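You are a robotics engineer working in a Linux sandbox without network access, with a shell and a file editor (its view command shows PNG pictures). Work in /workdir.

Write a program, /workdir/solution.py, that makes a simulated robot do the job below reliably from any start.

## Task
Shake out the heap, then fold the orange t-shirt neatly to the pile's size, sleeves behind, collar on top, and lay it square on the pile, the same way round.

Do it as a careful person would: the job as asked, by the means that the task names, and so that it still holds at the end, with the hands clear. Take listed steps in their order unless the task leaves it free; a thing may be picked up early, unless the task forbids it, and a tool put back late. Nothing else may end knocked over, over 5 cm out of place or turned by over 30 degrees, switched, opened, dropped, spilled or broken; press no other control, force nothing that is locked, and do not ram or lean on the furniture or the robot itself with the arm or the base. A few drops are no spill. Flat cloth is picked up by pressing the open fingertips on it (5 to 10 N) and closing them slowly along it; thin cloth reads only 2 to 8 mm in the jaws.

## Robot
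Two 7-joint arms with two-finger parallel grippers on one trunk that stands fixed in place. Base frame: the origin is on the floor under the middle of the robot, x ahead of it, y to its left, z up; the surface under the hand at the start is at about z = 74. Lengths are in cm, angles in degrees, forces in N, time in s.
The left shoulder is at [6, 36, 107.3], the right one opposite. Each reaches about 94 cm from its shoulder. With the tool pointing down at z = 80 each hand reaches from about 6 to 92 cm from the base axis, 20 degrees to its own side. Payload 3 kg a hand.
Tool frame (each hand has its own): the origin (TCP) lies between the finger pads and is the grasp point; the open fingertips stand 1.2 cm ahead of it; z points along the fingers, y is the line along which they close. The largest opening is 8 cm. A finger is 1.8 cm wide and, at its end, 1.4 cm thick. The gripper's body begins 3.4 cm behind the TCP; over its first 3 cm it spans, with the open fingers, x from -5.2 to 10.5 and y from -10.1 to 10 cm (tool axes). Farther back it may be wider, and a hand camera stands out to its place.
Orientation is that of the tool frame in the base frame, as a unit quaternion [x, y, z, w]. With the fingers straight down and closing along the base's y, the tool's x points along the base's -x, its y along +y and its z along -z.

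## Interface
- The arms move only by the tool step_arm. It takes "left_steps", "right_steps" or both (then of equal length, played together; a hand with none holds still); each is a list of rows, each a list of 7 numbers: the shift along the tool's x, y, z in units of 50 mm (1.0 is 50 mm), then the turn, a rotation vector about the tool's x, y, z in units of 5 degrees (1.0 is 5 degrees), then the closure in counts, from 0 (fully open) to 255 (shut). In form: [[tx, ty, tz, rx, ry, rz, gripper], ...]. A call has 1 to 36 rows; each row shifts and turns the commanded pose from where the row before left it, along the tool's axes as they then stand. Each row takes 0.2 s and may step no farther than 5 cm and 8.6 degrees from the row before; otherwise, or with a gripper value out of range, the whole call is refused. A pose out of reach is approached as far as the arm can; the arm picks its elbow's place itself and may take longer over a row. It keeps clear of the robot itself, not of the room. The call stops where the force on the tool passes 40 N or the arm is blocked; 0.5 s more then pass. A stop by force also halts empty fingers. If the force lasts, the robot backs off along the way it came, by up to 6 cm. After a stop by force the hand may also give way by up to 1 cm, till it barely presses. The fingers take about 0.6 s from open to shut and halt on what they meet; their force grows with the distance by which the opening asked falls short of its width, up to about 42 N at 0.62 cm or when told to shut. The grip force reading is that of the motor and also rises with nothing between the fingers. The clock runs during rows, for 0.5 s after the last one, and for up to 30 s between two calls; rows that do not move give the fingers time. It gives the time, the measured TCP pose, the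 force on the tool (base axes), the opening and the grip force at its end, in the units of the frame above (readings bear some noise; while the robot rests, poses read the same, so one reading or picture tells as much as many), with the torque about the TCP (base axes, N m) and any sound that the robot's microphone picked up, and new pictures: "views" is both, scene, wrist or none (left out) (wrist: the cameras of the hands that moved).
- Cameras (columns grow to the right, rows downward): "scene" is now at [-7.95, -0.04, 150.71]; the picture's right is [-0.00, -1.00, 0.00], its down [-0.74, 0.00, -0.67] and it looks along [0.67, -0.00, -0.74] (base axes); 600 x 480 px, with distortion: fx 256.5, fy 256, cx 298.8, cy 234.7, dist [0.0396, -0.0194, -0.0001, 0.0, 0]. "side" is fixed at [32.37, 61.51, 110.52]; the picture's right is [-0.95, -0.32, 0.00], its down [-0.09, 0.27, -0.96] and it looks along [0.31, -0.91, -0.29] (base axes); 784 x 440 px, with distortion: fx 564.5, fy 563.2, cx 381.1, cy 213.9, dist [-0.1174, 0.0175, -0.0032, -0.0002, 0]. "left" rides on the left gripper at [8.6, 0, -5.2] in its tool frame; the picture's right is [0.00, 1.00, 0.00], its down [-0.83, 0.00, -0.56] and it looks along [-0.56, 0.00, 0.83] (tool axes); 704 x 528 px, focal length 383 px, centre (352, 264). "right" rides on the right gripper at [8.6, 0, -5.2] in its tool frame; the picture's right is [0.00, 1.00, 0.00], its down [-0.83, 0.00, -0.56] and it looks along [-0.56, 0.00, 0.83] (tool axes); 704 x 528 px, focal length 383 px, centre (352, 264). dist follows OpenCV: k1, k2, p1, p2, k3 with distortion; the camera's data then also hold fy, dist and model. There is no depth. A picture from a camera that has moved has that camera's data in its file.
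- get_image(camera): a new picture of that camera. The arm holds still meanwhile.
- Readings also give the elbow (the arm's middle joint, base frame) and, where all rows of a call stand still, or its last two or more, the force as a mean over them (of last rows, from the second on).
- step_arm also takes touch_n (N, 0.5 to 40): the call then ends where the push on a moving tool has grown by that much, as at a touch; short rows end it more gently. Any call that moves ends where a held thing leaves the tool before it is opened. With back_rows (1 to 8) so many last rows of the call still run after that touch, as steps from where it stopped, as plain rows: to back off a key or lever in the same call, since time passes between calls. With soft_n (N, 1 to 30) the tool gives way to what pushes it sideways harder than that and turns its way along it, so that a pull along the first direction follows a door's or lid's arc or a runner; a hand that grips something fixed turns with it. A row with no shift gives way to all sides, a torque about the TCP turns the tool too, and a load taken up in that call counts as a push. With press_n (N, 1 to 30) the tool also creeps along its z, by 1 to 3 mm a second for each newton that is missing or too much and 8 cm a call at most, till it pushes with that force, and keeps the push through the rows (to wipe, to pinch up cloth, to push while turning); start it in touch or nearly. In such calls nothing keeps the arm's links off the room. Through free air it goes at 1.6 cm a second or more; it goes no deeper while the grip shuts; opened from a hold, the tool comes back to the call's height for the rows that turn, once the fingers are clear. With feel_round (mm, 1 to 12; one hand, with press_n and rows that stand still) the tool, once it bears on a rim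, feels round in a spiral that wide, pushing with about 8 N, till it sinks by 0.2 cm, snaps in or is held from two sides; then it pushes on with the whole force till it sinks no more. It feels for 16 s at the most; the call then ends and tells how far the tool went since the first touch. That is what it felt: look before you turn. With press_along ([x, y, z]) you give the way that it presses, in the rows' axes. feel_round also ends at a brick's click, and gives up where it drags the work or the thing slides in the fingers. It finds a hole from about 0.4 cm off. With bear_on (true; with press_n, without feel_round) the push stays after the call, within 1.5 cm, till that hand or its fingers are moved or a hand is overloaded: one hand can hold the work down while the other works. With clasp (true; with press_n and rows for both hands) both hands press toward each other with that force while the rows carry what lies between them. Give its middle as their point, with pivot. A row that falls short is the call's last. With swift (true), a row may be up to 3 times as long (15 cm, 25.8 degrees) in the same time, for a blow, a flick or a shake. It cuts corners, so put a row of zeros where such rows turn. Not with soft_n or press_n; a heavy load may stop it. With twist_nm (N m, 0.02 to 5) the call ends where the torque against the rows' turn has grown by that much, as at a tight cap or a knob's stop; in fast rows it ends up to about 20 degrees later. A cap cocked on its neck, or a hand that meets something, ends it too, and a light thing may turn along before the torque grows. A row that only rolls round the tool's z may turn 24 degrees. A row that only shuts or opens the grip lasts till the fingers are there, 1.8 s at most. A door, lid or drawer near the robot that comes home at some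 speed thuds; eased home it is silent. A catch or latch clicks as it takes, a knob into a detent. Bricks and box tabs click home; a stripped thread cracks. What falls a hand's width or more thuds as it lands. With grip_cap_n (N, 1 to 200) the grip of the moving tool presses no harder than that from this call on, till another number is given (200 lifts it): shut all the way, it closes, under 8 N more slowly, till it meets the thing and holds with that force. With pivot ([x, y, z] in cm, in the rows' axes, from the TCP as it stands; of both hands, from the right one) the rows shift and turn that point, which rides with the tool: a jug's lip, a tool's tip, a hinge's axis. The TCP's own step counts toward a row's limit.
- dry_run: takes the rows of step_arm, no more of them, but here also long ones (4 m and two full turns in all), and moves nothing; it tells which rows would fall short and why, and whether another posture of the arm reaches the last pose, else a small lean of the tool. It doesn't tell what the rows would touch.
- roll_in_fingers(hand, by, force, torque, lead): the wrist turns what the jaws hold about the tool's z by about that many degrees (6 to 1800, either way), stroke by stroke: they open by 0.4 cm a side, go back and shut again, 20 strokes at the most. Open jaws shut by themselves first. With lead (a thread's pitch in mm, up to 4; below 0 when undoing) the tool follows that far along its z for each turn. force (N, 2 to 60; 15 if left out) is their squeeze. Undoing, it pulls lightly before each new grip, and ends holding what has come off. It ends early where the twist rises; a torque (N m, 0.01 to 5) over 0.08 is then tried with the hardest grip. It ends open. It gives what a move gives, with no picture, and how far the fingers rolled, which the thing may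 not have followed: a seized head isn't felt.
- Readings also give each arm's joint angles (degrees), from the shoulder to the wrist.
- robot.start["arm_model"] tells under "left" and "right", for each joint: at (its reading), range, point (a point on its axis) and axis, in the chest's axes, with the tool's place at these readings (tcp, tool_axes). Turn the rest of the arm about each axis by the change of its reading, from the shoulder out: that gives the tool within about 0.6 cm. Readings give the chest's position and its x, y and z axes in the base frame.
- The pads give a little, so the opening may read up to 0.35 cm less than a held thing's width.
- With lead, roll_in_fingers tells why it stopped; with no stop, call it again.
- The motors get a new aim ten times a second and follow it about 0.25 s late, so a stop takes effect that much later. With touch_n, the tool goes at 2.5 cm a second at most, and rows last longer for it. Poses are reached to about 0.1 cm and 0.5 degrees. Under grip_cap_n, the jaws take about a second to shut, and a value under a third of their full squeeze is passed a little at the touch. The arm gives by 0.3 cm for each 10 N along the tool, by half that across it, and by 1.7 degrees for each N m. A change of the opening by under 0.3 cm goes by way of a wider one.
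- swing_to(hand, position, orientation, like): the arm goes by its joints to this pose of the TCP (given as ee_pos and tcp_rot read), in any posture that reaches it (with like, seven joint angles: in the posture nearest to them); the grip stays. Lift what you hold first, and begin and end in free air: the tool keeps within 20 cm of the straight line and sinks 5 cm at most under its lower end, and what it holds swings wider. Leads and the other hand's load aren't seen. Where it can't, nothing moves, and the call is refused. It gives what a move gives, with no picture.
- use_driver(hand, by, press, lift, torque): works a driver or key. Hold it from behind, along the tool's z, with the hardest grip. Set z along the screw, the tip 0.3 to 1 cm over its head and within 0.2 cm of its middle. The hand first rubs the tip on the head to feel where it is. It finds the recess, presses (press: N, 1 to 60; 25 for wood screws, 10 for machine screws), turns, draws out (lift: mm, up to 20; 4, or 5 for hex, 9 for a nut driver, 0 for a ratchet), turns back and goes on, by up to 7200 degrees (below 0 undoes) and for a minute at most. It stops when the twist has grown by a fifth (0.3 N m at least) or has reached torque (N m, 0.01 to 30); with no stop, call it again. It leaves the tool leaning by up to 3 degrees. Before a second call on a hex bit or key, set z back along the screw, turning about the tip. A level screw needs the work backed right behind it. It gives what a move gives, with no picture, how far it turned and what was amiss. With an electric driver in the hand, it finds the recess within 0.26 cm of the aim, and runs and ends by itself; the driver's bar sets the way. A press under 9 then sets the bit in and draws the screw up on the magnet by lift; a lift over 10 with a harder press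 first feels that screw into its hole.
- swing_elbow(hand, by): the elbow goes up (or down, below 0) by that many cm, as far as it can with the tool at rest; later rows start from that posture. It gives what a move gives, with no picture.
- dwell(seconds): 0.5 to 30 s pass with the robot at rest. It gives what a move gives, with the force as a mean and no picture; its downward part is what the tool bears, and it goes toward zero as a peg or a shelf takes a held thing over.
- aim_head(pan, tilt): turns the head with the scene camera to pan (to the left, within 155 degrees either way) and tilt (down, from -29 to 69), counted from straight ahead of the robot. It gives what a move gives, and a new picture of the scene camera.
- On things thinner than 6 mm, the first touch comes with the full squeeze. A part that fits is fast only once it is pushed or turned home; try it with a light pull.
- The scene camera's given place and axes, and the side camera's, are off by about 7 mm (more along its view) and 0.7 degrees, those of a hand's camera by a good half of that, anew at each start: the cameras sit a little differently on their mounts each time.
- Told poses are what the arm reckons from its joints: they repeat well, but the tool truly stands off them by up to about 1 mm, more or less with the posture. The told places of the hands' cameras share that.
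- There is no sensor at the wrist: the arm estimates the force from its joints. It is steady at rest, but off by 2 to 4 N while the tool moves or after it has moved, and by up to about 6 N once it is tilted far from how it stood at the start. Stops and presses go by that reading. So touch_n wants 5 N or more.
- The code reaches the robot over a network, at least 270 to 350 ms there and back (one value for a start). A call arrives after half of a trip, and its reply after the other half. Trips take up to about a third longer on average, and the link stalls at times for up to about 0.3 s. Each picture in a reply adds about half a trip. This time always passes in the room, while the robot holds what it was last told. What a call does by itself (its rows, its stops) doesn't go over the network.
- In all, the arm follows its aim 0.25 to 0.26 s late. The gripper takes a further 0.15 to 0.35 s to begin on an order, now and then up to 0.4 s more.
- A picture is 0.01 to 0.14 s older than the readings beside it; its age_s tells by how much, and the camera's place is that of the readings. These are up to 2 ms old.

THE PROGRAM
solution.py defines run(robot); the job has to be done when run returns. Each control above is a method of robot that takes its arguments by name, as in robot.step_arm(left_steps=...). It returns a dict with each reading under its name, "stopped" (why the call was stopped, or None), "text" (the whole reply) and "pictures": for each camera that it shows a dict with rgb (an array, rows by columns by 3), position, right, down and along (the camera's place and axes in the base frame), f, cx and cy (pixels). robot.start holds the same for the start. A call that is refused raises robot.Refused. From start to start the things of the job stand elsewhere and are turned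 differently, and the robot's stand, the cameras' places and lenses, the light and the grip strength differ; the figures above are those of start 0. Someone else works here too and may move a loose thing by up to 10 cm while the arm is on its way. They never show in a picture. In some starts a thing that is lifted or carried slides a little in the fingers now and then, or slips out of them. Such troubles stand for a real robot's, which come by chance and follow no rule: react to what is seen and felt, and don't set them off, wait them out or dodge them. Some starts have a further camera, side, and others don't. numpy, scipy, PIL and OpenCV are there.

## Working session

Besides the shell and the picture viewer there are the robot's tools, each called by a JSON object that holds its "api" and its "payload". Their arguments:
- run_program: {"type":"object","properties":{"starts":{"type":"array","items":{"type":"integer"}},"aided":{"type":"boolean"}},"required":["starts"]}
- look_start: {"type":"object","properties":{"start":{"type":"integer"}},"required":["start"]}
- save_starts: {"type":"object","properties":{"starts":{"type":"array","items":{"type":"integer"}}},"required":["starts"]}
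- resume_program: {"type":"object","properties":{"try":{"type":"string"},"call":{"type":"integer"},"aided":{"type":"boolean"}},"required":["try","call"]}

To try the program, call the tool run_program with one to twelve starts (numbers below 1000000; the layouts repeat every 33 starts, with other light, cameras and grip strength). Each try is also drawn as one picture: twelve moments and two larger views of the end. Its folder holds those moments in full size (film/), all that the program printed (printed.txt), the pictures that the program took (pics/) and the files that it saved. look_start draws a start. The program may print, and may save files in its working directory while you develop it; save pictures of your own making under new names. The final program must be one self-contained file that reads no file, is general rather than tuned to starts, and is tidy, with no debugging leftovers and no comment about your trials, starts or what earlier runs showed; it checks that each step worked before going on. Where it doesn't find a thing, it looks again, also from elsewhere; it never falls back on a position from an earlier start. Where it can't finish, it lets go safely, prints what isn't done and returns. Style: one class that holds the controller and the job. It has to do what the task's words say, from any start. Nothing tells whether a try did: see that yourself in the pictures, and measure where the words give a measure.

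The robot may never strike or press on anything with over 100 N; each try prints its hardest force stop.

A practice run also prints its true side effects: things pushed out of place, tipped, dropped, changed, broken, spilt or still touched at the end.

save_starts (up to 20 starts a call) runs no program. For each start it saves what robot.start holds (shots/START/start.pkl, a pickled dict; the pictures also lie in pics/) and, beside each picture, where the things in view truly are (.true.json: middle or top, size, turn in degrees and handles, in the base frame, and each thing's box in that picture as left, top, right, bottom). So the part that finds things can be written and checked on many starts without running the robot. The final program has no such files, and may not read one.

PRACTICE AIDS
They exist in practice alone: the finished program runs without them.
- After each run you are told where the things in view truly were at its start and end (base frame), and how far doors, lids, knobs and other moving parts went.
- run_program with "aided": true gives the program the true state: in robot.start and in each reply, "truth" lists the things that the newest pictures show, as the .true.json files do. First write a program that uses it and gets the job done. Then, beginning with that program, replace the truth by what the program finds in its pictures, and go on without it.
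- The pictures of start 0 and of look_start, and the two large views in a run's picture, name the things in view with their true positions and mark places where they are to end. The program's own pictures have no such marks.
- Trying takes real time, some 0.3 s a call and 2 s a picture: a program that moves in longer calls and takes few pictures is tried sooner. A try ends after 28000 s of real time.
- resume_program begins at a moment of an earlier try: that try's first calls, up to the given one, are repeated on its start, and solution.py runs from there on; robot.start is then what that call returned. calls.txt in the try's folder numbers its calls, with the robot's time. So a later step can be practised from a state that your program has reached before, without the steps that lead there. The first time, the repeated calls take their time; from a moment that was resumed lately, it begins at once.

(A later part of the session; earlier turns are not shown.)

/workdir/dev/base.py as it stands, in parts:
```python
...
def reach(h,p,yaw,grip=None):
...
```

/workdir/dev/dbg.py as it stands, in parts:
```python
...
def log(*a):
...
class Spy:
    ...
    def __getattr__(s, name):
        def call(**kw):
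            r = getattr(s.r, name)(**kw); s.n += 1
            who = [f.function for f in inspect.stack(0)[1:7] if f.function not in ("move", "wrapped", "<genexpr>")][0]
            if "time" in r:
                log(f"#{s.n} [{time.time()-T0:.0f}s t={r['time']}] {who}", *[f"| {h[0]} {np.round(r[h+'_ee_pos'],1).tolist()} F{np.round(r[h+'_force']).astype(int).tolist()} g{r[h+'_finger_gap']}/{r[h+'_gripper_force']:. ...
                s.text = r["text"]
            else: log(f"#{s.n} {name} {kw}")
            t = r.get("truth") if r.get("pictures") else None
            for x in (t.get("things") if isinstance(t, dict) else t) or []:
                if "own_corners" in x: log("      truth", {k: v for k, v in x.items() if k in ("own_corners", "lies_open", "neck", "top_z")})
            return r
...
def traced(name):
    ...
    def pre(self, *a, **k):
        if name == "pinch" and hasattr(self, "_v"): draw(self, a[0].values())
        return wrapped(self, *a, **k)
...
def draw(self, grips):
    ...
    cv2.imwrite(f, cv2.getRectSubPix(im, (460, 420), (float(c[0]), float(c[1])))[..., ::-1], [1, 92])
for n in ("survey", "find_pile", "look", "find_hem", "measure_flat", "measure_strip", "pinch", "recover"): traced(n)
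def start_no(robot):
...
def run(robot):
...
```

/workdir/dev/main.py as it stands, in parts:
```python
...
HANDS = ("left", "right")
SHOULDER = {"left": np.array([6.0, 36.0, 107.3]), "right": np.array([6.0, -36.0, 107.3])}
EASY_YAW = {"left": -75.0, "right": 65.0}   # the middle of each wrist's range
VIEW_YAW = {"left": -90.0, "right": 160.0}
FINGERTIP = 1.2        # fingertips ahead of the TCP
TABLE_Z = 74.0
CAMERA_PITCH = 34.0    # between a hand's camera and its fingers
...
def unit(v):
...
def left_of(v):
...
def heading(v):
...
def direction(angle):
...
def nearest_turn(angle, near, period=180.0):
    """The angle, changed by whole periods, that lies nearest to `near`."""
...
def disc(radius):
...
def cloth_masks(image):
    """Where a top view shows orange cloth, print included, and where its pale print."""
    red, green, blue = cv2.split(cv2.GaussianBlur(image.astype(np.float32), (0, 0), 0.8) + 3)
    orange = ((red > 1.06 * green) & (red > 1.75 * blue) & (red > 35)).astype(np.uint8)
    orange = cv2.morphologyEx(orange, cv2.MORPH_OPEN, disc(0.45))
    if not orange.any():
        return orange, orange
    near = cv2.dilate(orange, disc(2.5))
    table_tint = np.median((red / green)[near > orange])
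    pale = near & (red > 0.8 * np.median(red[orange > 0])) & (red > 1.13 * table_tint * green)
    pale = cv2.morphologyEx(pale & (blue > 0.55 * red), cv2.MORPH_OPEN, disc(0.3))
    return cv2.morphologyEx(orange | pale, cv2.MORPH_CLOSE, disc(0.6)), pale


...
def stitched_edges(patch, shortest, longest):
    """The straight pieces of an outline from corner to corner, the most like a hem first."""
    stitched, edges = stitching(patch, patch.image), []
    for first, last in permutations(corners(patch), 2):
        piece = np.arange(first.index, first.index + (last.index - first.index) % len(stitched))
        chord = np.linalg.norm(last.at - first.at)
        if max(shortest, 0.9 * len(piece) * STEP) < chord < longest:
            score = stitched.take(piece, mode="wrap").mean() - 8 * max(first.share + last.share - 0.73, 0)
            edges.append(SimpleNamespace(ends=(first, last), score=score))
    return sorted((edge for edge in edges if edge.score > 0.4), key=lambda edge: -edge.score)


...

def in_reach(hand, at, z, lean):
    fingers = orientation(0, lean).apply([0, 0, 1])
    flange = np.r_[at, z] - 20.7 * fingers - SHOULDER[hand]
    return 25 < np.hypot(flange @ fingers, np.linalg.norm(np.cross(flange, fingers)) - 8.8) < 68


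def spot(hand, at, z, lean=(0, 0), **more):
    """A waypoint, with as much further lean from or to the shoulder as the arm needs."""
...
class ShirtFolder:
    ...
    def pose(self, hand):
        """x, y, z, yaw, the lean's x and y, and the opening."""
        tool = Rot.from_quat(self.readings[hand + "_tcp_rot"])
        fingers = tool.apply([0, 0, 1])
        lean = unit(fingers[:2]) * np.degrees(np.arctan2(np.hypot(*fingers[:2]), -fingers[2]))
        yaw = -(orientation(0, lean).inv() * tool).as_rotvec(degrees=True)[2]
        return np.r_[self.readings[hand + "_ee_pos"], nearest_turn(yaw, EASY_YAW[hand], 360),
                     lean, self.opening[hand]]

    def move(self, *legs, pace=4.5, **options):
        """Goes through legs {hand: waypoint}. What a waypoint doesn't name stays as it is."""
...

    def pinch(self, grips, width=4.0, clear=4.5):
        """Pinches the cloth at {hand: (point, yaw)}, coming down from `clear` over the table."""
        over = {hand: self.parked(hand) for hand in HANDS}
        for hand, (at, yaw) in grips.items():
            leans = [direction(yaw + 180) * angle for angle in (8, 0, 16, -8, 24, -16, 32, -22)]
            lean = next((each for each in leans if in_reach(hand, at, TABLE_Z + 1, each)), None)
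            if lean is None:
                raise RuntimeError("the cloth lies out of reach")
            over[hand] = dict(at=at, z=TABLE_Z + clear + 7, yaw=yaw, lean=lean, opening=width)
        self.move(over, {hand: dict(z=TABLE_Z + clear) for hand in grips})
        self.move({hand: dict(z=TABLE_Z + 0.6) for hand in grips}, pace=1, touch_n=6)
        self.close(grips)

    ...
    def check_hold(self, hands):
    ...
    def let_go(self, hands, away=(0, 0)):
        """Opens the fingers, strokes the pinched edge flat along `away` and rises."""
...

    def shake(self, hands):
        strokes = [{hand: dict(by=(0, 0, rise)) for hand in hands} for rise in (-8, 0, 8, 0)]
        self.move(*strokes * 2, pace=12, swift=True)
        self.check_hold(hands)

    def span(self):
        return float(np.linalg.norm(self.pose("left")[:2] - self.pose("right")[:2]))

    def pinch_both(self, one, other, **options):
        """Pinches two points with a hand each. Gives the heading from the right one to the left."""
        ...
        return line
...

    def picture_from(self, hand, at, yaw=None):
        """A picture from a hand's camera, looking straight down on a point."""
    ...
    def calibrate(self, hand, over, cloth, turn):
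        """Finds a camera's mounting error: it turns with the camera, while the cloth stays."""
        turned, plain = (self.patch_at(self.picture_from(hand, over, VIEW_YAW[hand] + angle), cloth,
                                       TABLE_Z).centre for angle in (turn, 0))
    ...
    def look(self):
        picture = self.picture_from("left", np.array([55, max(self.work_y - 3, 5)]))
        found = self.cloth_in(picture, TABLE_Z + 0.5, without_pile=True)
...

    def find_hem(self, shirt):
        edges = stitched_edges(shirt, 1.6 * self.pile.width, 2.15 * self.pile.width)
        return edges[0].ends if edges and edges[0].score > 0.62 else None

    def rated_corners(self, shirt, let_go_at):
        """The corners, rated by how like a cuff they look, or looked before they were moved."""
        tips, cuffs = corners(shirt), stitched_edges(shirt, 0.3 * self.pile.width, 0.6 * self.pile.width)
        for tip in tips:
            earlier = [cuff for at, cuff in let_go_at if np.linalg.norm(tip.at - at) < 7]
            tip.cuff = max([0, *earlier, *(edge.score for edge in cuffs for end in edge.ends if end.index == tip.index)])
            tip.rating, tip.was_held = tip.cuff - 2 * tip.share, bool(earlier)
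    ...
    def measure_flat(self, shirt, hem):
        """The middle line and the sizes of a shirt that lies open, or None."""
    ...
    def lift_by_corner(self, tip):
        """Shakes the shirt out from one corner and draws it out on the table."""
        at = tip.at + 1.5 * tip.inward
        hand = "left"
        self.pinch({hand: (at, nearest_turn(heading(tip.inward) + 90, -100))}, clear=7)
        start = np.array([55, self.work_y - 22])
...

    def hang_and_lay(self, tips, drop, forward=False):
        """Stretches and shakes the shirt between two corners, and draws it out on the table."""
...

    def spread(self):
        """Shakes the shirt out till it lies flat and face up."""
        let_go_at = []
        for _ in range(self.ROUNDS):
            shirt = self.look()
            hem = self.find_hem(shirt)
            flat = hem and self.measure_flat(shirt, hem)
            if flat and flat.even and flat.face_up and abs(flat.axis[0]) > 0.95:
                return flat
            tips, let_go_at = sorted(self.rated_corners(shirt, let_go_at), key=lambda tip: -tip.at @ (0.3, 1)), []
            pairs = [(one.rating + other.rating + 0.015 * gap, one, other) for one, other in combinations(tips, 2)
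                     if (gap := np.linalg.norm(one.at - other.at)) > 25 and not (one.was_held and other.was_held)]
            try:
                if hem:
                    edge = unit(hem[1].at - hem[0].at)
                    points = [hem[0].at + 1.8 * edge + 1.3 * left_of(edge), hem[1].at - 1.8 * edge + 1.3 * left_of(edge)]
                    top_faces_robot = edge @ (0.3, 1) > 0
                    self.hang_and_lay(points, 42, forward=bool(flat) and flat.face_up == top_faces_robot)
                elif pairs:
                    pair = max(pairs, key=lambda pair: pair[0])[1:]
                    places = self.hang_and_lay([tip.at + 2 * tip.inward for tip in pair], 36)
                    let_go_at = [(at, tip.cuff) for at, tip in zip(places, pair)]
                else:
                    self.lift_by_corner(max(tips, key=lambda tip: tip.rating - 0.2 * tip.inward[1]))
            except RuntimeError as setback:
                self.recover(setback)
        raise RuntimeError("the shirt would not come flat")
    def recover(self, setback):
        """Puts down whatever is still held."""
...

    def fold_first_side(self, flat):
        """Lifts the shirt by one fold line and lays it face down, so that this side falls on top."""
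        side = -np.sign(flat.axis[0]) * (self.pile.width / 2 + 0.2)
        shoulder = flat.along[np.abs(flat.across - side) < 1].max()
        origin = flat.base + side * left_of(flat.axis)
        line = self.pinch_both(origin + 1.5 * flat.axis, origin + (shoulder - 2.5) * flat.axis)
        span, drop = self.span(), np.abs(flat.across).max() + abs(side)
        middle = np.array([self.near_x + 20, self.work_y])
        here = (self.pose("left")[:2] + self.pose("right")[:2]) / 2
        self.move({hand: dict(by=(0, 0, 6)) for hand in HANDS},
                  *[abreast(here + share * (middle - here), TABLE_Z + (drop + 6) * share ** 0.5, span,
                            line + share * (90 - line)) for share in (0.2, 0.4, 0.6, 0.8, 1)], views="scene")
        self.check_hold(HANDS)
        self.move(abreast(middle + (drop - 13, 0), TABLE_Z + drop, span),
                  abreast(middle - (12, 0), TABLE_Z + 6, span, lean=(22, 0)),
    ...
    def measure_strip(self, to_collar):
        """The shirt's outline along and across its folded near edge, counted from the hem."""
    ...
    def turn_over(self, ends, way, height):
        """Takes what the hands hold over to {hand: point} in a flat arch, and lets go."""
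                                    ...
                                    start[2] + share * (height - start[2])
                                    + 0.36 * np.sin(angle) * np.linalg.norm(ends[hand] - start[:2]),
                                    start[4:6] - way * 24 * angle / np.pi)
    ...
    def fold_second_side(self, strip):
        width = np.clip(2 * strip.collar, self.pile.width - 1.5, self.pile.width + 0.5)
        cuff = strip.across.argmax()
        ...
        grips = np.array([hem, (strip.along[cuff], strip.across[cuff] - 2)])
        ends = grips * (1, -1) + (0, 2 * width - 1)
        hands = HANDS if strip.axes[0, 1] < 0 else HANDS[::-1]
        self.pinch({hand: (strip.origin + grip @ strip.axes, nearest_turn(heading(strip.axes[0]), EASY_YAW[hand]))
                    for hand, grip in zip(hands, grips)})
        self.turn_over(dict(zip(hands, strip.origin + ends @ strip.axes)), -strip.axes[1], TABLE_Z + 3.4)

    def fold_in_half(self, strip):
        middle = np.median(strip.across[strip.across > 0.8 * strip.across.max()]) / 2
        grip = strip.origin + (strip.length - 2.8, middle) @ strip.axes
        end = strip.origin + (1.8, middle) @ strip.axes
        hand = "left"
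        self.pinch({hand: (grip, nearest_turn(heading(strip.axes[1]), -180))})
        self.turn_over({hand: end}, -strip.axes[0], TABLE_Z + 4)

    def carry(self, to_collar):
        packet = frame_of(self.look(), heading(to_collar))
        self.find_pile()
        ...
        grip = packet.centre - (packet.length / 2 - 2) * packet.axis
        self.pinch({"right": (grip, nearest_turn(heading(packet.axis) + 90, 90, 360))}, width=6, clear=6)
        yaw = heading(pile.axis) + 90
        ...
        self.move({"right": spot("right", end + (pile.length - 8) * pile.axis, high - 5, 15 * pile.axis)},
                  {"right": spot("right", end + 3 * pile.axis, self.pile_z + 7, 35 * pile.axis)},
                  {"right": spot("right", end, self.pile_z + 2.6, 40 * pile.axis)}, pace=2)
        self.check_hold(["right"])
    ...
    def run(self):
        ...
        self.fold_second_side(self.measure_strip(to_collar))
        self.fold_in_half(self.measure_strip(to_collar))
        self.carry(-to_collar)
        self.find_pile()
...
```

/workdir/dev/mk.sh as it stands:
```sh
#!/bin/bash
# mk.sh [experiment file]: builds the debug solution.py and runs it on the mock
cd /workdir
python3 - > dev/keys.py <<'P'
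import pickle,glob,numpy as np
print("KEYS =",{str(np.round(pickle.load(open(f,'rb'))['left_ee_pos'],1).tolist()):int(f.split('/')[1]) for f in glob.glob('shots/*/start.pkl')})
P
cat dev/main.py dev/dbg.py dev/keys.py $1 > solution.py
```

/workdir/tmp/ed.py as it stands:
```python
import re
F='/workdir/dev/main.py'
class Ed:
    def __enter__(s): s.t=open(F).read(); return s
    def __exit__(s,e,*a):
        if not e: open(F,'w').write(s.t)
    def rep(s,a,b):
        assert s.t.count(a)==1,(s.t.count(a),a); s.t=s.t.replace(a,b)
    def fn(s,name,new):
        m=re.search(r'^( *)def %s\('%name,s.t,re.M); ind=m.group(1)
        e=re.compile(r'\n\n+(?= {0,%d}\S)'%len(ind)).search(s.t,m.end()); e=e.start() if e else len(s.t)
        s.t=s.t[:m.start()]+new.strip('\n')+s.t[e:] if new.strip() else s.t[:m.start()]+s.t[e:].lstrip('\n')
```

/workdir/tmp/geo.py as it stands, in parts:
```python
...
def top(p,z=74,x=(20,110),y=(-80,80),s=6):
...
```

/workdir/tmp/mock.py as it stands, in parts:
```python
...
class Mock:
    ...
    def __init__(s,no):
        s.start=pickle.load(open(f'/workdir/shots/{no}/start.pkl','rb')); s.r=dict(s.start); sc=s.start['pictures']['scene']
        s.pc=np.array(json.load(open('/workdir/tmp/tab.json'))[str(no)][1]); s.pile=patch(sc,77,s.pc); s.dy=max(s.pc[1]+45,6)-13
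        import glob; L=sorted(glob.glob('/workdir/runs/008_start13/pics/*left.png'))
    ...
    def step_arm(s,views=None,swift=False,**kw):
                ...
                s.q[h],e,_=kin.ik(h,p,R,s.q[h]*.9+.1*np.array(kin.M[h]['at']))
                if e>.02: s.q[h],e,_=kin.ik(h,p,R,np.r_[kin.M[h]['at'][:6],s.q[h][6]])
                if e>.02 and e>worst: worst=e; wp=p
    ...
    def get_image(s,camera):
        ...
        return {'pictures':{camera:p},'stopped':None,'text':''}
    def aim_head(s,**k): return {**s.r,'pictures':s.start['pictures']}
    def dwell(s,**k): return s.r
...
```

View /workdir/tmp/m.png

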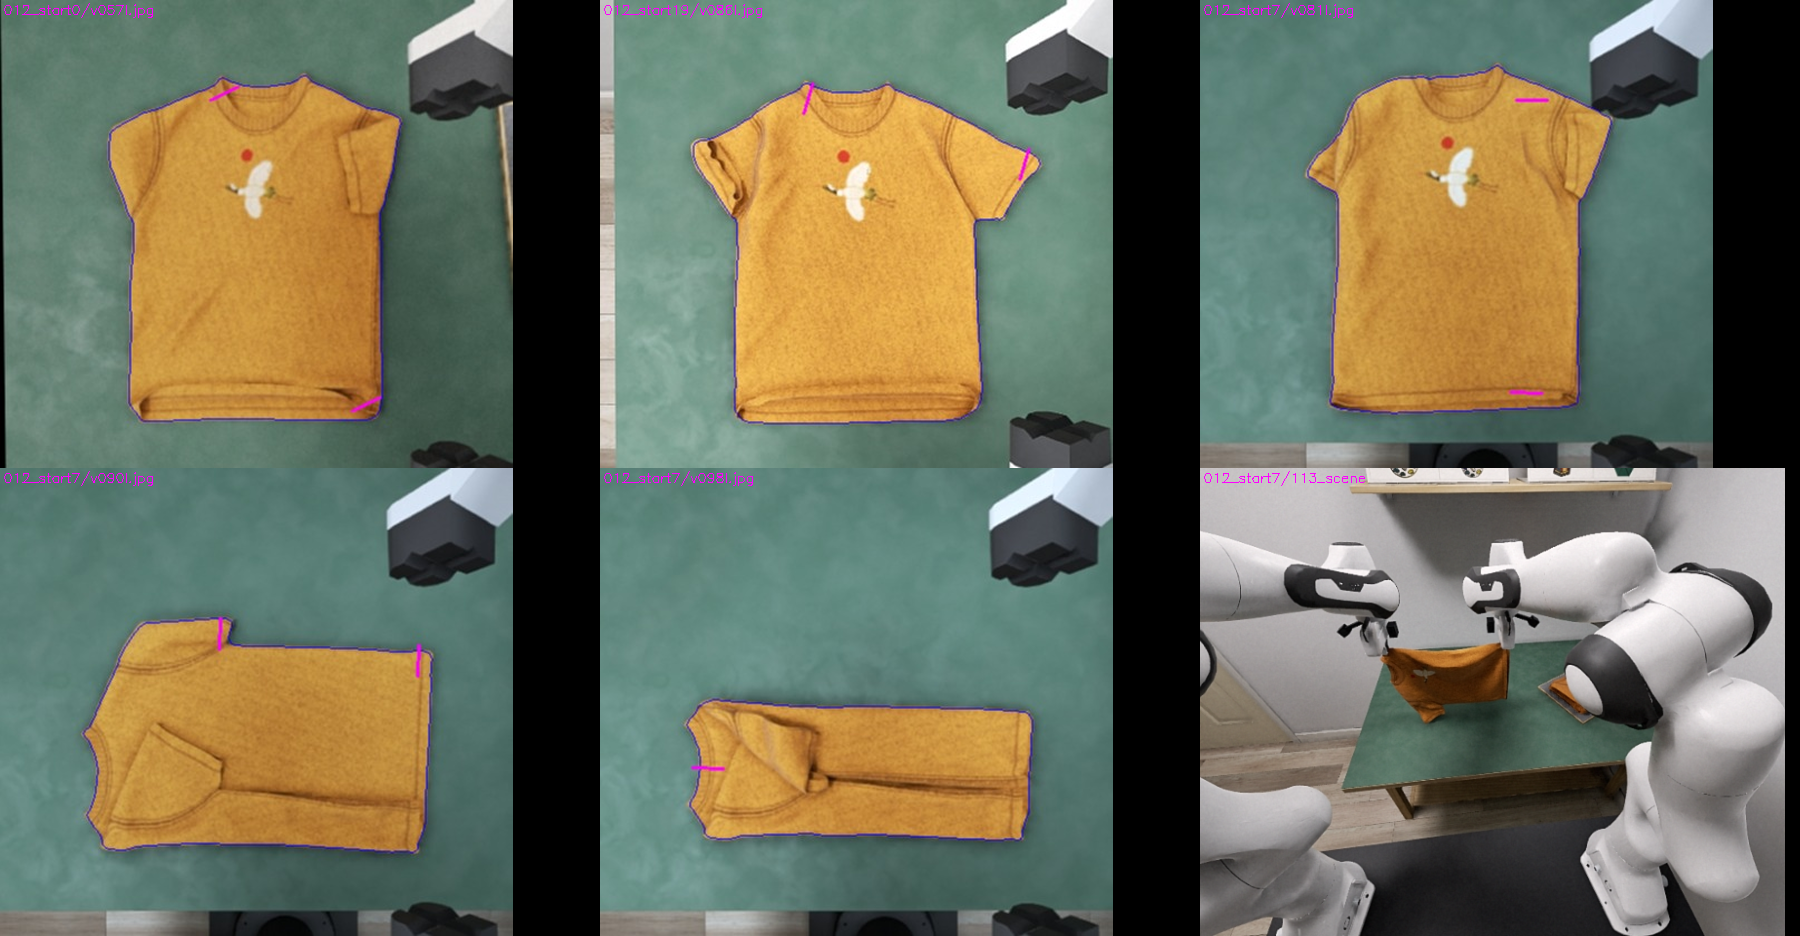

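```bash
cd /workdir/tmp; python3 - <<'E'
from ed import *
with Ed() as e:
    e.rep('''EASY_YAW = {"left": -75.0, "right": 65.0}   # the middle of each wrist's range\n''','')
    e.rep('(red > 1.06 * green) & (red > 1.75 * blue)','(red > 0.98 * green) & (red > 1.65 * blue)')
    e.rep('def in_reach(','''def easy_yaw(hand, at):
    """The yaw in the middle of a wrist's range."""
    return heading(at - SHOULDER[hand][:2]) + (-45 if hand == "left" else 45)


def in_reach(''')
    e.fn('abreast','''
def grip_at(hand, at, yaw, slack=0):
    """A waypoint that sets both fingertips on a point of the table, or None if out of reach."""
    for turn in sorted(range(-slack, slack + 1, 15), key=abs):
        for angle in (8, 0, 16, -8, 24, -16, 32, -21):
            lean = angle * direction(yaw + turn + 180)
            if abs(yaw + turn - easy_yaw(hand, at)) < 150 and in_reach(hand, at, TABLE_Z + 1, lean):
                return dict(at=at, yaw=yaw + turn, lean=lean)
    return None


def grips_at(points, closing=None, slack=0):
    """Shares two points out between the hands so that the arms keep apart, or gives None.

    The fingers close across the line between the points, or along the `closing` directions.
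    """
    best, best_room = None, 8.0
    for order in permutations((0, 1)):
        line = nearest_turn(heading(points[order[0]] - points[order[1]]), 90, 360)
        grips, arms = {}, []
        for hand, k, yaw in zip(HANDS, order, (line - 180, line)):
            if closing is not None:
                yaw = nearest_turn(heading(closing[k]) + 90, yaw - 5 * np.sign(SHOULDER[hand][1]))
            grips[hand] = grip_at(hand, points[k], yaw, slack)
            arms.append(np.linspace(SHOULDER[hand][:2], points[k]))
        room = np.linalg.norm(arms[0][:, None] - arms[1], axis=2).min()
        if all(grips.values()) and room > best_room:
            best, best_room = grips, room
    return best
''')
    e.rep('''        return np.r_[self.readings[hand + "_ee_pos"], nearest_turn(yaw, EASY_YAW[hand], 360),
                     lean, self.opening[hand]]''','''        place = np.array(self.readings[hand + "_ee_pos"])
        return np.r_[place, nearest_turn(yaw, easy_yaw(hand, place[:2]), 360), lean, self.opening[hand]]''')
    e.fn('parked','''
    def swing(self, hand, at, z, yaw, lean):
        """Goes through free air into the posture that keeps the elbow upright."""
        if np.abs(self.pose(hand)[:6] - np.r_[at, z, yaw, lean]).max() < 1:
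            return
        try:
            self.readings = self.robot.swing_to(
                hand=hand, position=np.r_[at, z].tolist(), like=self.robot.start[hand + "_joint angles"],
                orientation=orientation(yaw, lean).as_quat().tolist())
        except self.robot.Refused:
            self.move({hand: dict(at=at, z=z, yaw=yaw, lean=lean)})
        if self.readings["stopped"]:
            raise RuntimeError(self.readings["stopped"])

    def park(self, hand):
        y = self.work_y + 32 if hand == "left" else max(self.pile.centre[1] - 5, self.table[0, 1] + 24)
        self.swing(hand, (50, y), TABLE_Z + 28, easy_yaw(hand, (50, y)), (0, 0))
''')
    e.fn('pinch','''
    def pinch(self, grips, width=4.0, clear=4.5):
        """Pinches the cloth at {hand: waypoint}, feeling down from `clear` over the table."""
        if not grips or not all(grips.values()):
            raise RuntimeError("the cloth lies out of reach")
        for hand in set(HANDS) - set(grips):
            self.park(hand)
        self.move({hand: dict(grip, z=TABLE_Z + clear + 7, opening=width) for hand, grip in grips.items()},
                  {hand: dict(z=TABLE_Z + clear) for hand in grips})
        self.move({hand: dict(z=TABLE_Z + 0.6) for hand in grips}, pace=1, touch_n=6)
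        self.close(grips)
''')
    e.fn('shake','''
    def shake(self, hands):
        stroke = np.array([7, 0, -7])
        strokes = [{hand: dict(by=way * stroke) for hand in hands} for way in (1, 0, -1, 0)]
        self.move(*strokes * 2, pace=12, swift=True)
        self.check_hold(hands)
''')
    e.fn('pinch_both','''
    def abreast(self, middle, z, span, lean=(0, 0), share=1.0):
        """A leg that carries the hands, `span` apart, that share of the way to side by side."""
        poses = [self.pose(hand) for hand in HANDS]
        line = nearest_turn(heading(poses[0] - poses[1]), 90, 360)
        turn = share * (90 - line)
        middle = np.multiply(share, middle) + (1 - share) * (poses[0] + poses[1])[:2] / 2
        return {hand: spot(hand, middle + side * span * direction(line + turn), z, lean, yaw=pose[3] + turn)
                for hand, pose, side in zip(HANDS, poses, (0.5, -0.5))}

    def lift(self, drop):
        """Raises what both hands hold till it hangs free, `drop` long, before the robot."""
        self.move({hand: dict(by=(0, 0, 6)) for hand in HANDS},
                  *[self.abreast((58, self.work_y), TABLE_Z + (drop + 9) * share ** 0.5, self.span(), share=share)
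                    for share in (0.25, 0.5, 0.75, 1)])
        self.check_hold(HANDS)

    def lay_down(self, drop, span, forward=False):
        """Draws what hangs from both hands out on the table. Gives the places where they let go."""
        sideways = abs(self.work_y) + SHOULDER["left"][1] - span / 2
        far = min(self.near_x + 44, SHOULDER["left"][0] + np.sqrt(88 ** 2 - sideways ** 2))
        start, end, way = (self.near_x, far - 5, 1) if forward else (far, self.near_x, -1)
        self.move(self.abreast((start, self.work_y), TABLE_Z + drop + 2, span),
                  self.abreast((start + 9 * way, self.work_y), TABLE_Z + drop - 4, span),
                  self.abreast((end, self.work_y), TABLE_Z + 2.6, span, (0 if forward else 16, 0)))
        self.check_hold(HANDS)
        places = {hand: self.pose(hand)[:2] for hand in HANDS}
        self.let_go(HANDS, (way, 0))
        return places
''')
    e.fn('picture_from','''
    def picture_from(self, hand, at, turn=0):
        """A picture from a hand's camera, looking straight down on a point."""
        yaw = VIEW_YAW[hand] + turn
        side = direction(yaw + 180)
        self.park("right" if hand == "left" else "left")
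        if self.opening[hand] < 8:
            self.move({hand: dict(opening=8.0)})
        self.swing(hand, at - 4.2 * side, TABLE_Z + 44, yaw, CAMERA_PITCH * side)
        picture = self.robot.get_image(camera=hand)["pictures"][hand]
        return {**picture, "position": picture["position"] - np.r_[self.camera_error[hand], 0]}
''')
    e.rep('self.picture_from(hand, over, VIEW_YAW[hand] + angle)','self.picture_from(hand, over, angle)')
    e.rep('np.array([55, max(self.work_y - 3, 5)])','np.array([57, max(self.work_y - 5, 5)])')
    e.fn('find_hem','''
    def find_hem(self, shirt):
        """The hem's two corners, and the shirt's measures if it lies open; None for what is missing."""
        edges = stitched_edges(shirt, 1.58 * self.pile.width, 2.1 * self.pile.width)
        for edge in edges:
            flat = self.measure_flat(shirt, edge.ends)
            if flat and flat.skew < 6:
                return edge.ends, flat
        return (edges[0].ends if edges and edges[0].score > 0.62 else None), None
''')
    e.rep('return sorted((edge for edge in edges if edge.score > 0.4), key','return sorted(edges, key')
    e.rep('''        at = tip.at + 1.5 * tip.inward
        hand = "left"
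        self.pinch({hand: (at, nearest_turn(heading(tip.inward) + 90, -100))}, clear=7)''','''        at = tip.at + 2.4 * tip.inward
        hand = "left"
        self.pinch({hand: grip_at(hand, at, nearest_turn(heading(tip.inward) + 90, -100), 90)}, width=5, clear=7)''')
    e.fn('hang_and_lay','''
    def shake_out(self, grips, drop, forward=False):
        """Stretches and shakes the shirt between two corners, and draws it out on the table."""
        self.pinch(grips)
        self.lift(drop)
        middle, z = (58, self.work_y), TABLE_Z + drop + 9
        self.move(self.abreast(middle, z, 56), pace=1, touch_n=5)
        span = self.span() - 1.5
        self.move(self.abreast(middle, z, span))
        self.shake(HANDS)
        return self.lay_down(drop, span, forward)

    def hem_grips(self, hem):
        edge = unit(hem[1].at - hem[0].at)
        inward = [unit(left_of(edge) + way * edge) for way in (1, -1)]
        return grips_at([end.at + 2.2 * way for end, way in zip(hem, inward)], inward, 90)

    def best_pair(self, tips):
        """The two corners to hold next, and the grips for them."""
        pairs = [(one.rating + other.rating + 0.015 * gap, (one, other)) for one, other in combinations(tips, 2)
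                 if (gap := np.linalg.norm(one.at - other.at)) > 25 and not (one.was_held and other.was_held)]
        for _, pair in sorted(pairs, key=lambda rated: -rated[0]):
            grips = grips_at([tip.at + 2.2 * tip.inward for tip in pair], slack=90)
            if grips:
                return pair, grips
        return None, None
''')
    e.fn('spread','''
    def spread(self):
        """Shakes the shirt out till it lies flat and face up."""
        let_go_at = []
        for _ in range(self.ROUNDS):
            shirt = self.look()
            hem, flat = self.find_hem(shirt)
            if flat and flat.even and flat.face_up and abs(flat.axis[0]) > 0.95:
                return flat
            tips, let_go_at = self.rated_corners(shirt, let_go_at), []
            pair, grips = self.best_pair(tips)
            try:
                if hem and self.hem_grips(hem):
                    grips = self.hem_grips(hem)
                    top_faces_robot = (hem[1].at - hem[0].at) @ (grips["left"]["at"] - grips["right"]["at"]) > 0
                    self.shake_out(grips, 41, forward=bool(flat) and flat.face_up == top_faces_robot)
                elif pair:
                    for hand, at in self.shake_out(grips, 35).items():
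                        held = min(pair, key=lambda tip: np.linalg.norm(tip.at - grips[hand]["at"]))
                        let_go_at.append((at, held.cuff))
                else:
                    self.lift_by_corner(max(tips, key=lambda tip: tip.rating - 0.2 * tip.inward[1]))
            except RuntimeError as setback:
                self.recover(setback)
        raise RuntimeError("the shirt would not come flat")
''')
    e.fn('fold_first_side','''
    def fold_first_side(self, flat):
        """Lifts the shirt by one fold line and lays it face down, so that this side falls on top."""
        side = -np.sign(flat.axis[0]) * (self.pile.width / 2 + 0.4)
        shoulder = flat.along[np.abs(flat.across - side) < 0.6].max()
        origin = flat.base + side * left_of(flat.axis)
        near, far = sorted((origin + 1.8 * flat.axis, origin + (shoulder - 2.4) * flat.axis), key=tuple)
        line = heading(far - near)
        self.pinch({"left": grip_at("left", far, line - 180, 15), "right": grip_at("right", near, line, 15)})
        drop = 0.78 * flat.width + abs(side)
        self.lift(drop - 4)
        self.lay_down(drop, self.span() + 0.5)
        return np.array([0, np.sign(flat.axis[0])])
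''')
    e.rep('self.pile.width - 1.5, self.pile.width + 0.5)','self.pile.width, self.pile.width + 1.5)')
    e.rep('2 * width - 1)','2 * width + 2.7)')
    e.rep('''        hands = HANDS if strip.axes[0, 1] < 0 else HANDS[::-1]
        self.pinch({hand: (strip.origin + grip @ strip.axes, nearest_turn(heading(strip.axes[0]), EASY_YAW[hand]))
                    for hand, grip in zip(hands, grips)})''','''        hands = HANDS if strip.axes[0, 1] < 0 else HANDS[::-1]
        self.pinch(grips_at(strip.origin + grips @ strip.axes, [strip.axes[1]] * 2, 45))''')
    e.fn('fold_in_half','''
    def fold_in_half(self, strip):
        middle = np.median(strip.across[strip.across > 0.8 * strip.across.max()]) / 2
        grip, end, way = (strip.length - 4, 6.1, -1) if self.NECK else (1.8, strip.length - 7.4, 1)
        hand = "left" if way * strip.axes[0, 1] < 0 else "right"
        grip, end = strip.origin + np.array([(grip, middle), (end, middle)]) @ strip.axes
        self.pinch({hand: grip_at(hand, grip, nearest_turn(heading(strip.axes[1]), -150 * np.sign(SHOULDER[hand][1])))})
        self.turn_over({hand: end}, way * strip.axes[0], TABLE_Z + 4)
        return way * strip.axes[0]
''')
    e.rep('''self.pinch({"right": (grip, nearest_turn(heading(packet.axis) + 90, 90, 360))}''','''self.pinch({"right": grip_at("right", grip, nearest_turn(heading(packet.axis) + 90, 90, 360))}''')
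    e.rep('35 * pile.axis','22 * pile.axis'); e.rep('40 * pile.axis','25 * pile.axis')
    e.rep('''        self.fold_in_half(self.measure_strip(to_collar))
        self.carry(-to_collar)''','''        self.carry(self.fold_in_half(self.measure_strip(to_collar)))''')
    e.rep('0.36 * np.sin(angle) * np.linalg.norm(ends[hand] - start[:2])','np.sin(angle) * min(0.36 * np.linalg.norm(ends[hand] - start[:2]), 8)')
s=open('../dev/dbg.py').read()
s=s.replace('''and hasattr(self, "_v"): draw(self, a[0].values())''','''and hasattr(self, "_v") and a[0]: draw(self, [(g["at"], g["yaw"]) for g in a[0].values() if g])''').replace('''if h + "_steps" in kw]''','''if h + "_steps" in kw or kw.get("hand") == h]''').replace('"find_hem", ','')
s=s.replace('''            r = getattr(s.r, name)(**kw); s.n += 1''','''            try: r = getattr(s.r, name)(**kw)
            except s.Refused as e: log("REFUSED", name, e); raise
            s.n += 1''')
open('../dev/dbg.py','w').write(s)
s=open('mock.py').read()
s=s.replace("    def aim_head(","""    def swing_to(s,hand,position,orientation,like):
        json.dumps([position,orientation,like]); s.r={**s.r,hand+'_ee_pos':position,hand+'_tcp_rot':orientation,'stopped':None,'pictures':{}}; return s.r
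    def aim_head(""").replace("np.r_[kin.M[h]['at'][:6],s.q[h][6]])","np.r_[kin.M[h]['at'][:6],-45])").replace("sc,77,s.pc); s.dy","sc,79.2,s.pc); s.pile=(s.pile[0],cv2.erode(s.pile[1],M.disc(1.2))); s.dy")
open('mock.py','w').write(s)
E
cat > ../dev/x1.py <<'E'
def experiment(robot, no):
    k = [0,3,6,7,11,15,19,21,24,29,4,17,13].index(no); v = k % 3; log("variant", v, "along", k // 6, "neck", k % 2)
    class V(ShirtFolder):
        ROUNDS = 8; NECK = k % 2
        def close(self, hands):
            E = lambda **w: {h: w for h in hands}
            if v == 0:
                self.move(E(by=(0, 0, -0.02), rows=3), E(by=(0, 0, -0.06), opening=0, rows=3), press_n=7, grip_cap_n=200)
                self.move(E(by=(0, 0, 0.4), rows=2), E(rows=4), grip_cap_n=30)
            elif v == 1:
                self.move(E(by=(0, 0, -0.02), rows=3), E(by=(0, 0, -0.06), opening=1.1 if max(self.opening[h] for h in hands) < 5 else 2, rows=3), press_n=7)
                self.move(E(by=(0, 0, 0.15), rows=2), E(opening=0), E(rows=2))
            else:
                self.move(E(by=(0, 0, -0.02), rows=3), E(by=(0, 0, -0.06), opening=0, rows=2), press_n=7)
                self.move(E(by=(0, 0, 0.2), rows=2), E(rows=2))
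                weak = [h for h in hands if self.readings[h + "_gripper_force"] < 15]
                if weak: self.move({h: dict(opening=self.readings[h + "_finger_gap"] + .1) for h in weak}, {h: dict(opening=0) for h in weak}, {h: dict(rows=2) for h in weak})
            self.check_hold(hands)
        def hem_grips(self, hem):
            if k // 6 == 0: return super().hem_grips(hem)
            edge = unit(hem[1].at - hem[0].at)
            return grips_at([end.at + 1.4 * way * edge + 1.2 * left_of(edge) for end, way in zip(hem, (1, -1))], [edge, edge], 90)
    V(robot).run()
E
../dev/mk.sh dev/x1.py; for n in 13 21 19; do echo $n; python3 mock.py $n; done
```

```text
13
21
19
```

```bash
cd /workdir; sed -i 's/stroke = np.array(\[7, 0, -7\])/stroke = np.array([-7, 0, -7])/' dev/main.py; dev/mk.sh dev/x1.py
```

```text
(no output)
```

{"api": "run_program", "payload": {"starts": [0,3,6,7,11,15,19,21,24,29,4,17], "aided": true}}

```text
start 0: the program ran to its end; ended at 10 s after 5 calls; force stops 0; side effects: none; picture: runs/013_start0/film.png
truly, at the start (base frame, cm): orange painting t-shirt middle [63.2, 6.9, 76.2], its own corners (two of the hem, then the upper outer ends) [[58.2, 4.5, 74.3], [63.6, 7.5, 74.2], [66.6, 0.8, 74.1], [58.5, 18.3, 74.2]], the middle of its top edge [67.7, 10.5, 74.2], 22% lying open; folded orange t-shirt middle [63.5, -30.5, 78.1], turned -83.0 degrees; folded orange t-shirt middle [64.6, -29.6, 76.0], turned -86.0 degrees; shirt pile board middle [63.9, -30.0, 74.5], turned -85.0 degrees
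truly, at the end (base frame, cm): orange painting t-shirt middle [63.2, 6.9, 76.2], its own corners (two of the hem, then the upper outer ends) [[58.2, 4.5, 74.3], [63.6, 7.5, 74.2], [66.6, 0.8, 74.1], [58.5, 18.3, 74.2]], the middle of its top edge [67.7, 10.5, 74.2], 22% lying open; folded orange t-shirt middle [63.5, -30.5, 78.1], turned -83.0 degrees; folded orange t-shirt middle [64.6, -29.6, 76.0], turned -86.0 degrees; shirt pile board middle [63.9, -30.0, 74.5], turned -85.0 degrees
EXC RuntimeError('stopped (right hand): the arm was blocked (forearm on something outside); the commanded pose is now the measured one')

start 3: the program ran to its end; ended at 477 s after 148 calls; force stops 0; side effects: none; picture: runs/013_start3/film.png
truly, at the start (base frame, cm): orange painting t-shirt middle [64.0, -0.1, 76.2], its own corners (two of the hem, then the upper outer ends) [[59.4, -3.1, 74.3], [64.3, 0.6, 74.2], [68.1, -5.7, 74.1], [58.0, 10.7, 74.2]], the middle of its top edge [68.1, 4.1, 74.2], 22% lying open; folded orange t-shirt middle [59.7, -27.4, 78.1], turned -69.0 degrees; folded orange t-shirt middle [60.5, -26.6, 76.0], turned -72.0 degrees; shirt pile board middle [60.0, -26.8, 74.5], turned -70.0 degrees
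truly, at the end (base frame, cm): orange painting t-shirt middle [49.2, 20.7, 74.7], its own corners (two of the hem, then the upper outer ends) [[52.3, -1.6, 75.1], [44.9, -1.2, 75.2], [54.9, 32.2, 74.6], [45.5, 31.4, 76.5]], the middle of its top edge [47.9, 40.3, 74.2], 52% lying open; folded orange t-shirt middle [59.7, -27.4, 78.1], turned -69.0 degrees; folded orange t-shirt middle [60.5, -26.6, 76.0], turned -72.0 degrees; shirt pile board middle [60.0, -26.8, 74.5], turned -70.0 degrees
EXC RuntimeError('the cloth lies out of reach')

start 6: the program ran to its end; ended at 10 s after 5 calls; force stops 0; side effects: none; picture: runs/013_start6/film.png
truly, at the start (base frame, cm): orange painting t-shirt middle [69.1, 10.4, 76.2], its own corners (two of the hem, then the upper outer ends) [[63.8, 8.9, 74.3], [69.6, 10.9, 74.2], [71.4, 3.8, 74.1], [66.6, 22.4, 74.2]], the middle of its top edge [74.2, 13.1, 74.2], 22% lying open; folded orange t-shirt middle [68.0, -22.6, 78.1], turned -60.0 degrees; folded orange t-shirt middle [68.6, -22.2, 76.0], turned -63.0 degrees; shirt pile board middle [68.2, -22.0, 74.5], turned -61.0 degrees
truly, at the end (base frame, cm): orange painting t-shirt middle [69.1, 10.4, 76.2], its own corners (two of the hem, then the upper outer ends) [[63.8, 8.9, 74.3], [69.6, 10.9, 74.2], [71.4, 3.8, 74.1], [66.6, 22.4, 74.2]], the middle of its top edge [74.2, 13.1, 74.2], 22% lying open; folded orange t-shirt middle [68.0, -22.6, 78.1], turned -60.0 degrees; folded orange t-shirt middle [68.6, -22.2, 76.0], turned -63.0 degrees; shirt pile board middle [68.2, -22.0, 74.5], turned -61.0 degrees
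EXC RuntimeError('stopped (right hand): the arm was blocked (forearm on something outside); the commanded pose is now the measured one')

start 7: the program ran to its end; ended at 395 s after 125 calls; force stops 0; side effects: class tee is still touched; picture: runs/013_start7/film.png
truly, at the start (base frame, cm): orange painting t-shirt middle [70.6, -18.7, 76.2], its own corners (two of the hem, then the upper outer ends) [[65.4, -20.7, 74.3], [71.0, -18.2, 74.2], [73.5, -25.1, 74.1], [67.0, -7.0, 74.2]], the middle of its top edge [75.4, -15.5, 74.2], 22% lying open; folded orange t-shirt middle [68.0, -48.9, 78.1], turned -61.0 degrees; folded orange t-shirt middle [68.6, -48.4, 76.0], turned -63.0 degrees; shirt pile board middle [68.3, -48.2, 74.5], turned -62.0 degrees
truly, at the end (base frame, cm): orange painting t-shirt middle [50.4, 8.0, 74.9], its own corners (two of the hem, then the upper outer ends) [[58.1, -10.8, 74.2], [43.8, -11.1, 77.3], [54.9, 20.6, 74.9], [46.2, 17.5, 76.4]], the middle of its top edge [51.9, 27.0, 74.2], 45% lying open; folded orange t-shirt middle [68.0, -48.9, 78.1], turned -61.0 degrees; folded orange t-shirt middle [68.6, -48.4, 76.0], turned -63.0 degrees; shirt pile board middle [68.3, -48.2, 74.5], turned -62.0 degrees
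EXC RuntimeError('the cloth is not in the fingers')

start 11: the program ran to its end; ended at 357 s after 112 calls; force stops 1, the hardest at 41 N; side effects: class tee is still touched; picture: runs/013_start11/film.png
truly, at the start (base frame, cm): orange painting t-shirt middle [56.2, -0.5, 76.2], its own corners (two of the hem, then the upper outer ends) [[51.1, -2.6, 74.3], [56.7, 0.0, 74.2], [59.2, -6.8, 74.1], [52.4, 11.2, 74.2]], the middle of its top edge [61.0, 2.8, 74.2], 22% lying open; folded orange t-shirt middle [59.0, -26.1, 78.1], turned -107.0 degrees; folded orange t-shirt middle [59.9, -26.0, 76.0], turned -110.0 degrees; shirt pile board middle [59.6, -25.8, 74.5], turned -108.0 degrees
truly, at the end (base frame, cm): orange painting t-shirt middle [49.5, 35.7, 92.2], its own corners (two of the hem, then the upper outer ends) [[60.0, 35.4, 83.3], [41.8, 36.0, 80.6], [53.6, 35.7, 91.0], [47.1, 36.9, 90.8]], the middle of its top edge [48.5, 40.1, 82.7], 14% lying open
EXC RuntimeError('stopped in row 14 (left hand): the force on the tool passed its limit at 41 N (the readings are from after the stop) (hand on the other

start 15: the program ran to its end; ended at 324 s after 104 calls; force stops 0; side effects: class tee is still touched; picture: runs/013_start15/film.png
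truly, at the start (base frame, cm): orange painting t-shirt middle [64.6, 0.3, 76.2], its own corners (two of the hem, then the upper outer ends) [[59.3, -1.5, 74.3], [65.0, 0.8, 74.2], [67.2, -6.2, 74.1], [61.4, 12.2, 74.2]], the middle of its top edge [69.5, 3.3, 74.2], 22% lying open; folded orange t-shirt middle [58.8, -28.1, 78.1], turned -122.0 degrees; folded orange t-shirt middle [59.6, -27.8, 76.0], turned -124.0 degrees; shirt pile board middle [59.5, -27.9, 74.5], turned -123.0 degrees
truly, at the end (base frame, cm): orange painting t-shirt middle [48.0, 19.0, 74.9], its own corners (two of the hem, then the upper outer ends) [[58.4, 5.5, 74.7], [39.1, 2.9, 77.7], [52.7, 29.6, 75.2], [44.6, 29.4, 76.3]], the middle of its top edge [48.5, 38.0, 74.2], 46% lying open; folded orange t-shirt middle [58.8, -28.1, 78.1], turned -121.0 degrees; folded orange t-shirt middle [59.6, -27.8, 76.0], turned -124.0 degrees; shirt pile board middle [59.5, -27.9, 74.5], turned -123.0 degrees
EXC RuntimeError('the cloth is not in the fingers')

start 19: the program ran to its end; ended at 338 s after 101 calls; force stops 0; side effects: none; picture: runs/013_start19/film.png
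truly, at the start (base frame, cm): orange painting t-shirt middle [66.4, -24.4, 76.2], its own corners (two of the hem, then the upper outer ends) [[61.3, -26.6, 74.3], [66.8, -23.8, 74.2], [69.5, -30.7, 74.1], [62.2, -12.8, 74.2]], the middle of its top edge [71.0, -21.0, 74.2], 22% lying open; folded orange t-shirt middle [62.6, -62.7, 78.1], turned -81.0 degrees; folded orange t-shirt middle [63.7, -61.6, 76.0], turned -84.0 degrees; shirt pile board middle [63.1, -62.2, 74.5], turned -82.0 degrees
truly, at the end (base frame, cm): orange painting t-shirt middle [52.7, 6.8, 74.4], its own corners (two of the hem, then the upper outer ends) [[30.9, 23.5, 75.3], [59.4, 29.8, 74.2], [78.1, 4.6, 74.1], [34.5, -10.6, 75.7]], the middle of its top edge [60.1, -9.7, 74.2], 89% lying open
EXC RuntimeError('a hand did not get to its place')

start 21: the program ran to its end; ended at 9 s after 5 calls; force stops 0; side effects: none; picture: runs/013_start21/film.png
truly, at the start (base frame, cm): orange painting t-shirt middle [61.0, 9.7, 76.2], its own corners (two of the hem, then the upper outer ends) [[56.1, 7.0, 74.3], [61.3, 10.3, 74.2], [64.7, 3.8, 74.1], [55.6, 20.8, 74.1]], the middle of its top edge [65.2, 13.6, 74.2], 22% lying open; folded orange t-shirt middle [61.3, -17.8, 78.1], turned -111.0 degrees; folded orange t-shirt middle [62.2, -17.4, 76.0], turned -114.0 degrees; shirt pile board middle [61.9, -17.5, 74.5], turned -112.0 degrees
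truly, at the end (base frame, cm): orange painting t-shirt middle [61.0, 9.7, 76.2], its own corners (two of the hem, then the upper outer ends) [[56.1, 7.0, 74.3], [61.3, 10.3, 74.2], [64.7, 3.8, 74.1], [55.6, 20.8, 74.1]], the middle of its top edge [65.2, 13.6, 74.2], 22% lying open; folded orange t-shirt middle [61.3, -17.8, 78.1], turned -111.0 degrees; folded orange t-shirt middle [62.2, -17.4, 76.0], turned -114.0 degrees; shirt pile board middle [61.9, -17.5, 74.5], turned -112.0 degrees
EXC RuntimeError('stopped (right hand): the arm was blocked (forearm on something outside); the commanded pose is now the measured one')

start 24: the program ran to its end; ended at 233 s after 77 calls; force stops 1, the hardest at 40 N; side effects: class tee is still touched; picture: runs/013_start24/film.png
truly, at the start (base frame, cm): orange painting t-shirt middle [52.9, 0.7, 76.2], its own corners (two of the hem, then the upper outer ends) [[47.6, -1.1, 74.3], [53.3, 1.2, 74.2], [55.4, -5.8, 74.1], [49.8, 12.6, 74.2]], the middle of its top edge [57.8, 3.7, 74.2], 22% lying open; folded orange t-shirt middle [56.1, -27.2, 78.1], turned -94.0 degrees; folded orange t-shirt middle [57.1, -27.3, 76.0], turned -97.0 degrees; shirt pile board middle [56.6, -26.8, 74.5], turned -95.0 degrees
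truly, at the end (base frame, cm): orange painting t-shirt middle [49.5, 18.3, 74.9], its own corners (two of the hem, then the upper outer ends) [[61.3, 9.8, 74.2], [44.2, -0.4, 77.4], [53.6, 30.3, 75.6], [46.1, 27.0, 76.4]], the middle of its top edge [48.9, 36.8, 74.2], 48% lying open; folded orange t-shirt middle [57.1, -27.3, 76.0], turned -97.0 degrees; shirt pile board middle [56.6, -26.8, 74.5], turned -95.0 degrees; folded orange t-shirt middle [56.1, -27.2, 78.1], turned -94.0 degrees
EXC RuntimeError('the cloth is not in the fingers')

start 29: the program ran to its end; ended at 392 s after 118 calls; force stops 2, the hardest at 40 N; side effects: none; picture: runs/013_start29/film.png
truly, at the start (base frame, cm): orange painting t-shirt middle [66.8, -9.0, 76.2], its own corners (two of the hem, then the upper outer ends) [[61.8, -11.4, 74.3], [67.2, -8.4, 74.2], [70.1, -15.2, 74.1], [62.3, 2.5, 74.2]], the middle of its top edge [71.3, -5.5, 74.2], 22% lying open; folded orange t-shirt middle [68.5, -48.6, 78.1], turned -84.0 degrees; folded orange t-shirt middle [69.7, -47.8, 76.0], turned -87.0 degrees; shirt pile board middle [68.9, -48.0, 74.5], turned -86.0 degrees
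truly, at the end (base frame, cm): orange painting t-shirt middle [66.6, 5.4, 74.7], its own corners (two of the hem, then the upper outer ends) [[82.7, 23.9, 75.3], [55.5, 28.1, 74.2], [46.2, 2.8, 74.1], [87.1, -11.2, 75.2]], the middle of its top edge [64.6, -7.1, 74.3], 82% lying open; folded orange t-shirt middle [68.5, -48.6, 78.1], turned -84.0 degrees; folded orange t-shirt middle [69.7, -47.8, 76.0], turned -87.0 degrees; shirt pile board middle [68.9, -48.0, 74.5], turned -86.0 degrees
EXC RuntimeError('the shirt would not come flat')

start 4: the program ran to its end; ended at 9 s after 5 calls; force stops 0; side effects: none; picture: runs/013_start4/film.png
truly, at the start (base frame, cm): orange painting t-shirt middle [58.6, 9.6, 76.2], its own corners (two of the hem, then the upper outer ends) [[53.4, 7.6, 74.3], [59.0, 10.1, 74.2], [61.5, 3.2, 74.1], [54.9, 21.3, 74.2]], the middle of its top edge [63.4, 12.8, 74.2], 22% lying open; folded orange t-shirt middle [55.9, -24.5, 78.1], turned -95.0 degrees; folded orange t-shirt middle [56.9, -24.6, 76.0], turned -97.0 degrees; shirt pile board middle [56.5, -24.1, 74.5], turned -96.0 degrees
truly, at the end (base frame, cm): orange painting t-shirt middle [58.6, 9.6, 76.2], its own corners (two of the hem, then the upper outer ends) [[53.4, 7.6, 74.3], [59.0, 10.1, 74.2], [61.5, 3.2, 74.1], [54.9, 21.3, 74.2]], the middle of its top edge [63.4, 12.8, 74.2], 22% lying open; folded orange t-shirt middle [55.9, -24.5, 78.1], turned -95.0 degrees; folded orange t-shirt middle [56.9, -24.6, 76.0], turned -97.0 degrees; shirt pile board middle [56.5, -24.1, 74.5], turned -96.0 degrees
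EXC RuntimeError('stopped (right hand): the arm was blocked (forearm on something outside); the commanded pose is now the measured one')

start 17: the program ran to its end; ended at 371 s after 122 calls; force stops 1, the hardest at 40 N; side effects: none; picture: runs/013_start17/film.png
truly, at the start (base frame, cm): orange painting t-shirt middle [62.0, -9.4, 76.2], its own corners (two of the hem, then the upper outer ends) [[56.8, -11.3, 74.3], [62.4, -8.9, 74.2], [64.8, -15.8, 74.1], [58.5, 2.4, 74.1]], the middle of its top edge [66.8, -6.3, 74.2], 22% lying open; folded orange t-shirt middle [64.3, -39.5, 78.1], turned -119.0 degrees; folded orange t-shirt middle [65.2, -39.2, 76.0], turned -121.0 degrees; shirt pile board middle [65.0, -39.3, 74.5], turned -120.0 degrees
truly, at the end (base frame, cm): orange painting t-shirt middle [48.5, 6.1, 74.5], its own corners (two of the hem, then the upper outer ends) [[68.2, 23.6, 74.2], [69.4, -7.4, 75.3], [39.3, -19.2, 74.7], [38.6, 29.1, 74.5]], the middle of its top edge [46.8, 5.2, 74.6], 74% lying open; folded orange t-shirt middle [64.3, -39.5, 78.1], turned -119.0 degrees; folded orange t-shirt middle [65.2, -39.2, 76.0], turned -121.0 degrees; shirt pile board middle [65.0, -39.3, 74.5], turned -120.0 degrees
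EXC RuntimeError('the shirt would not come flat')
```

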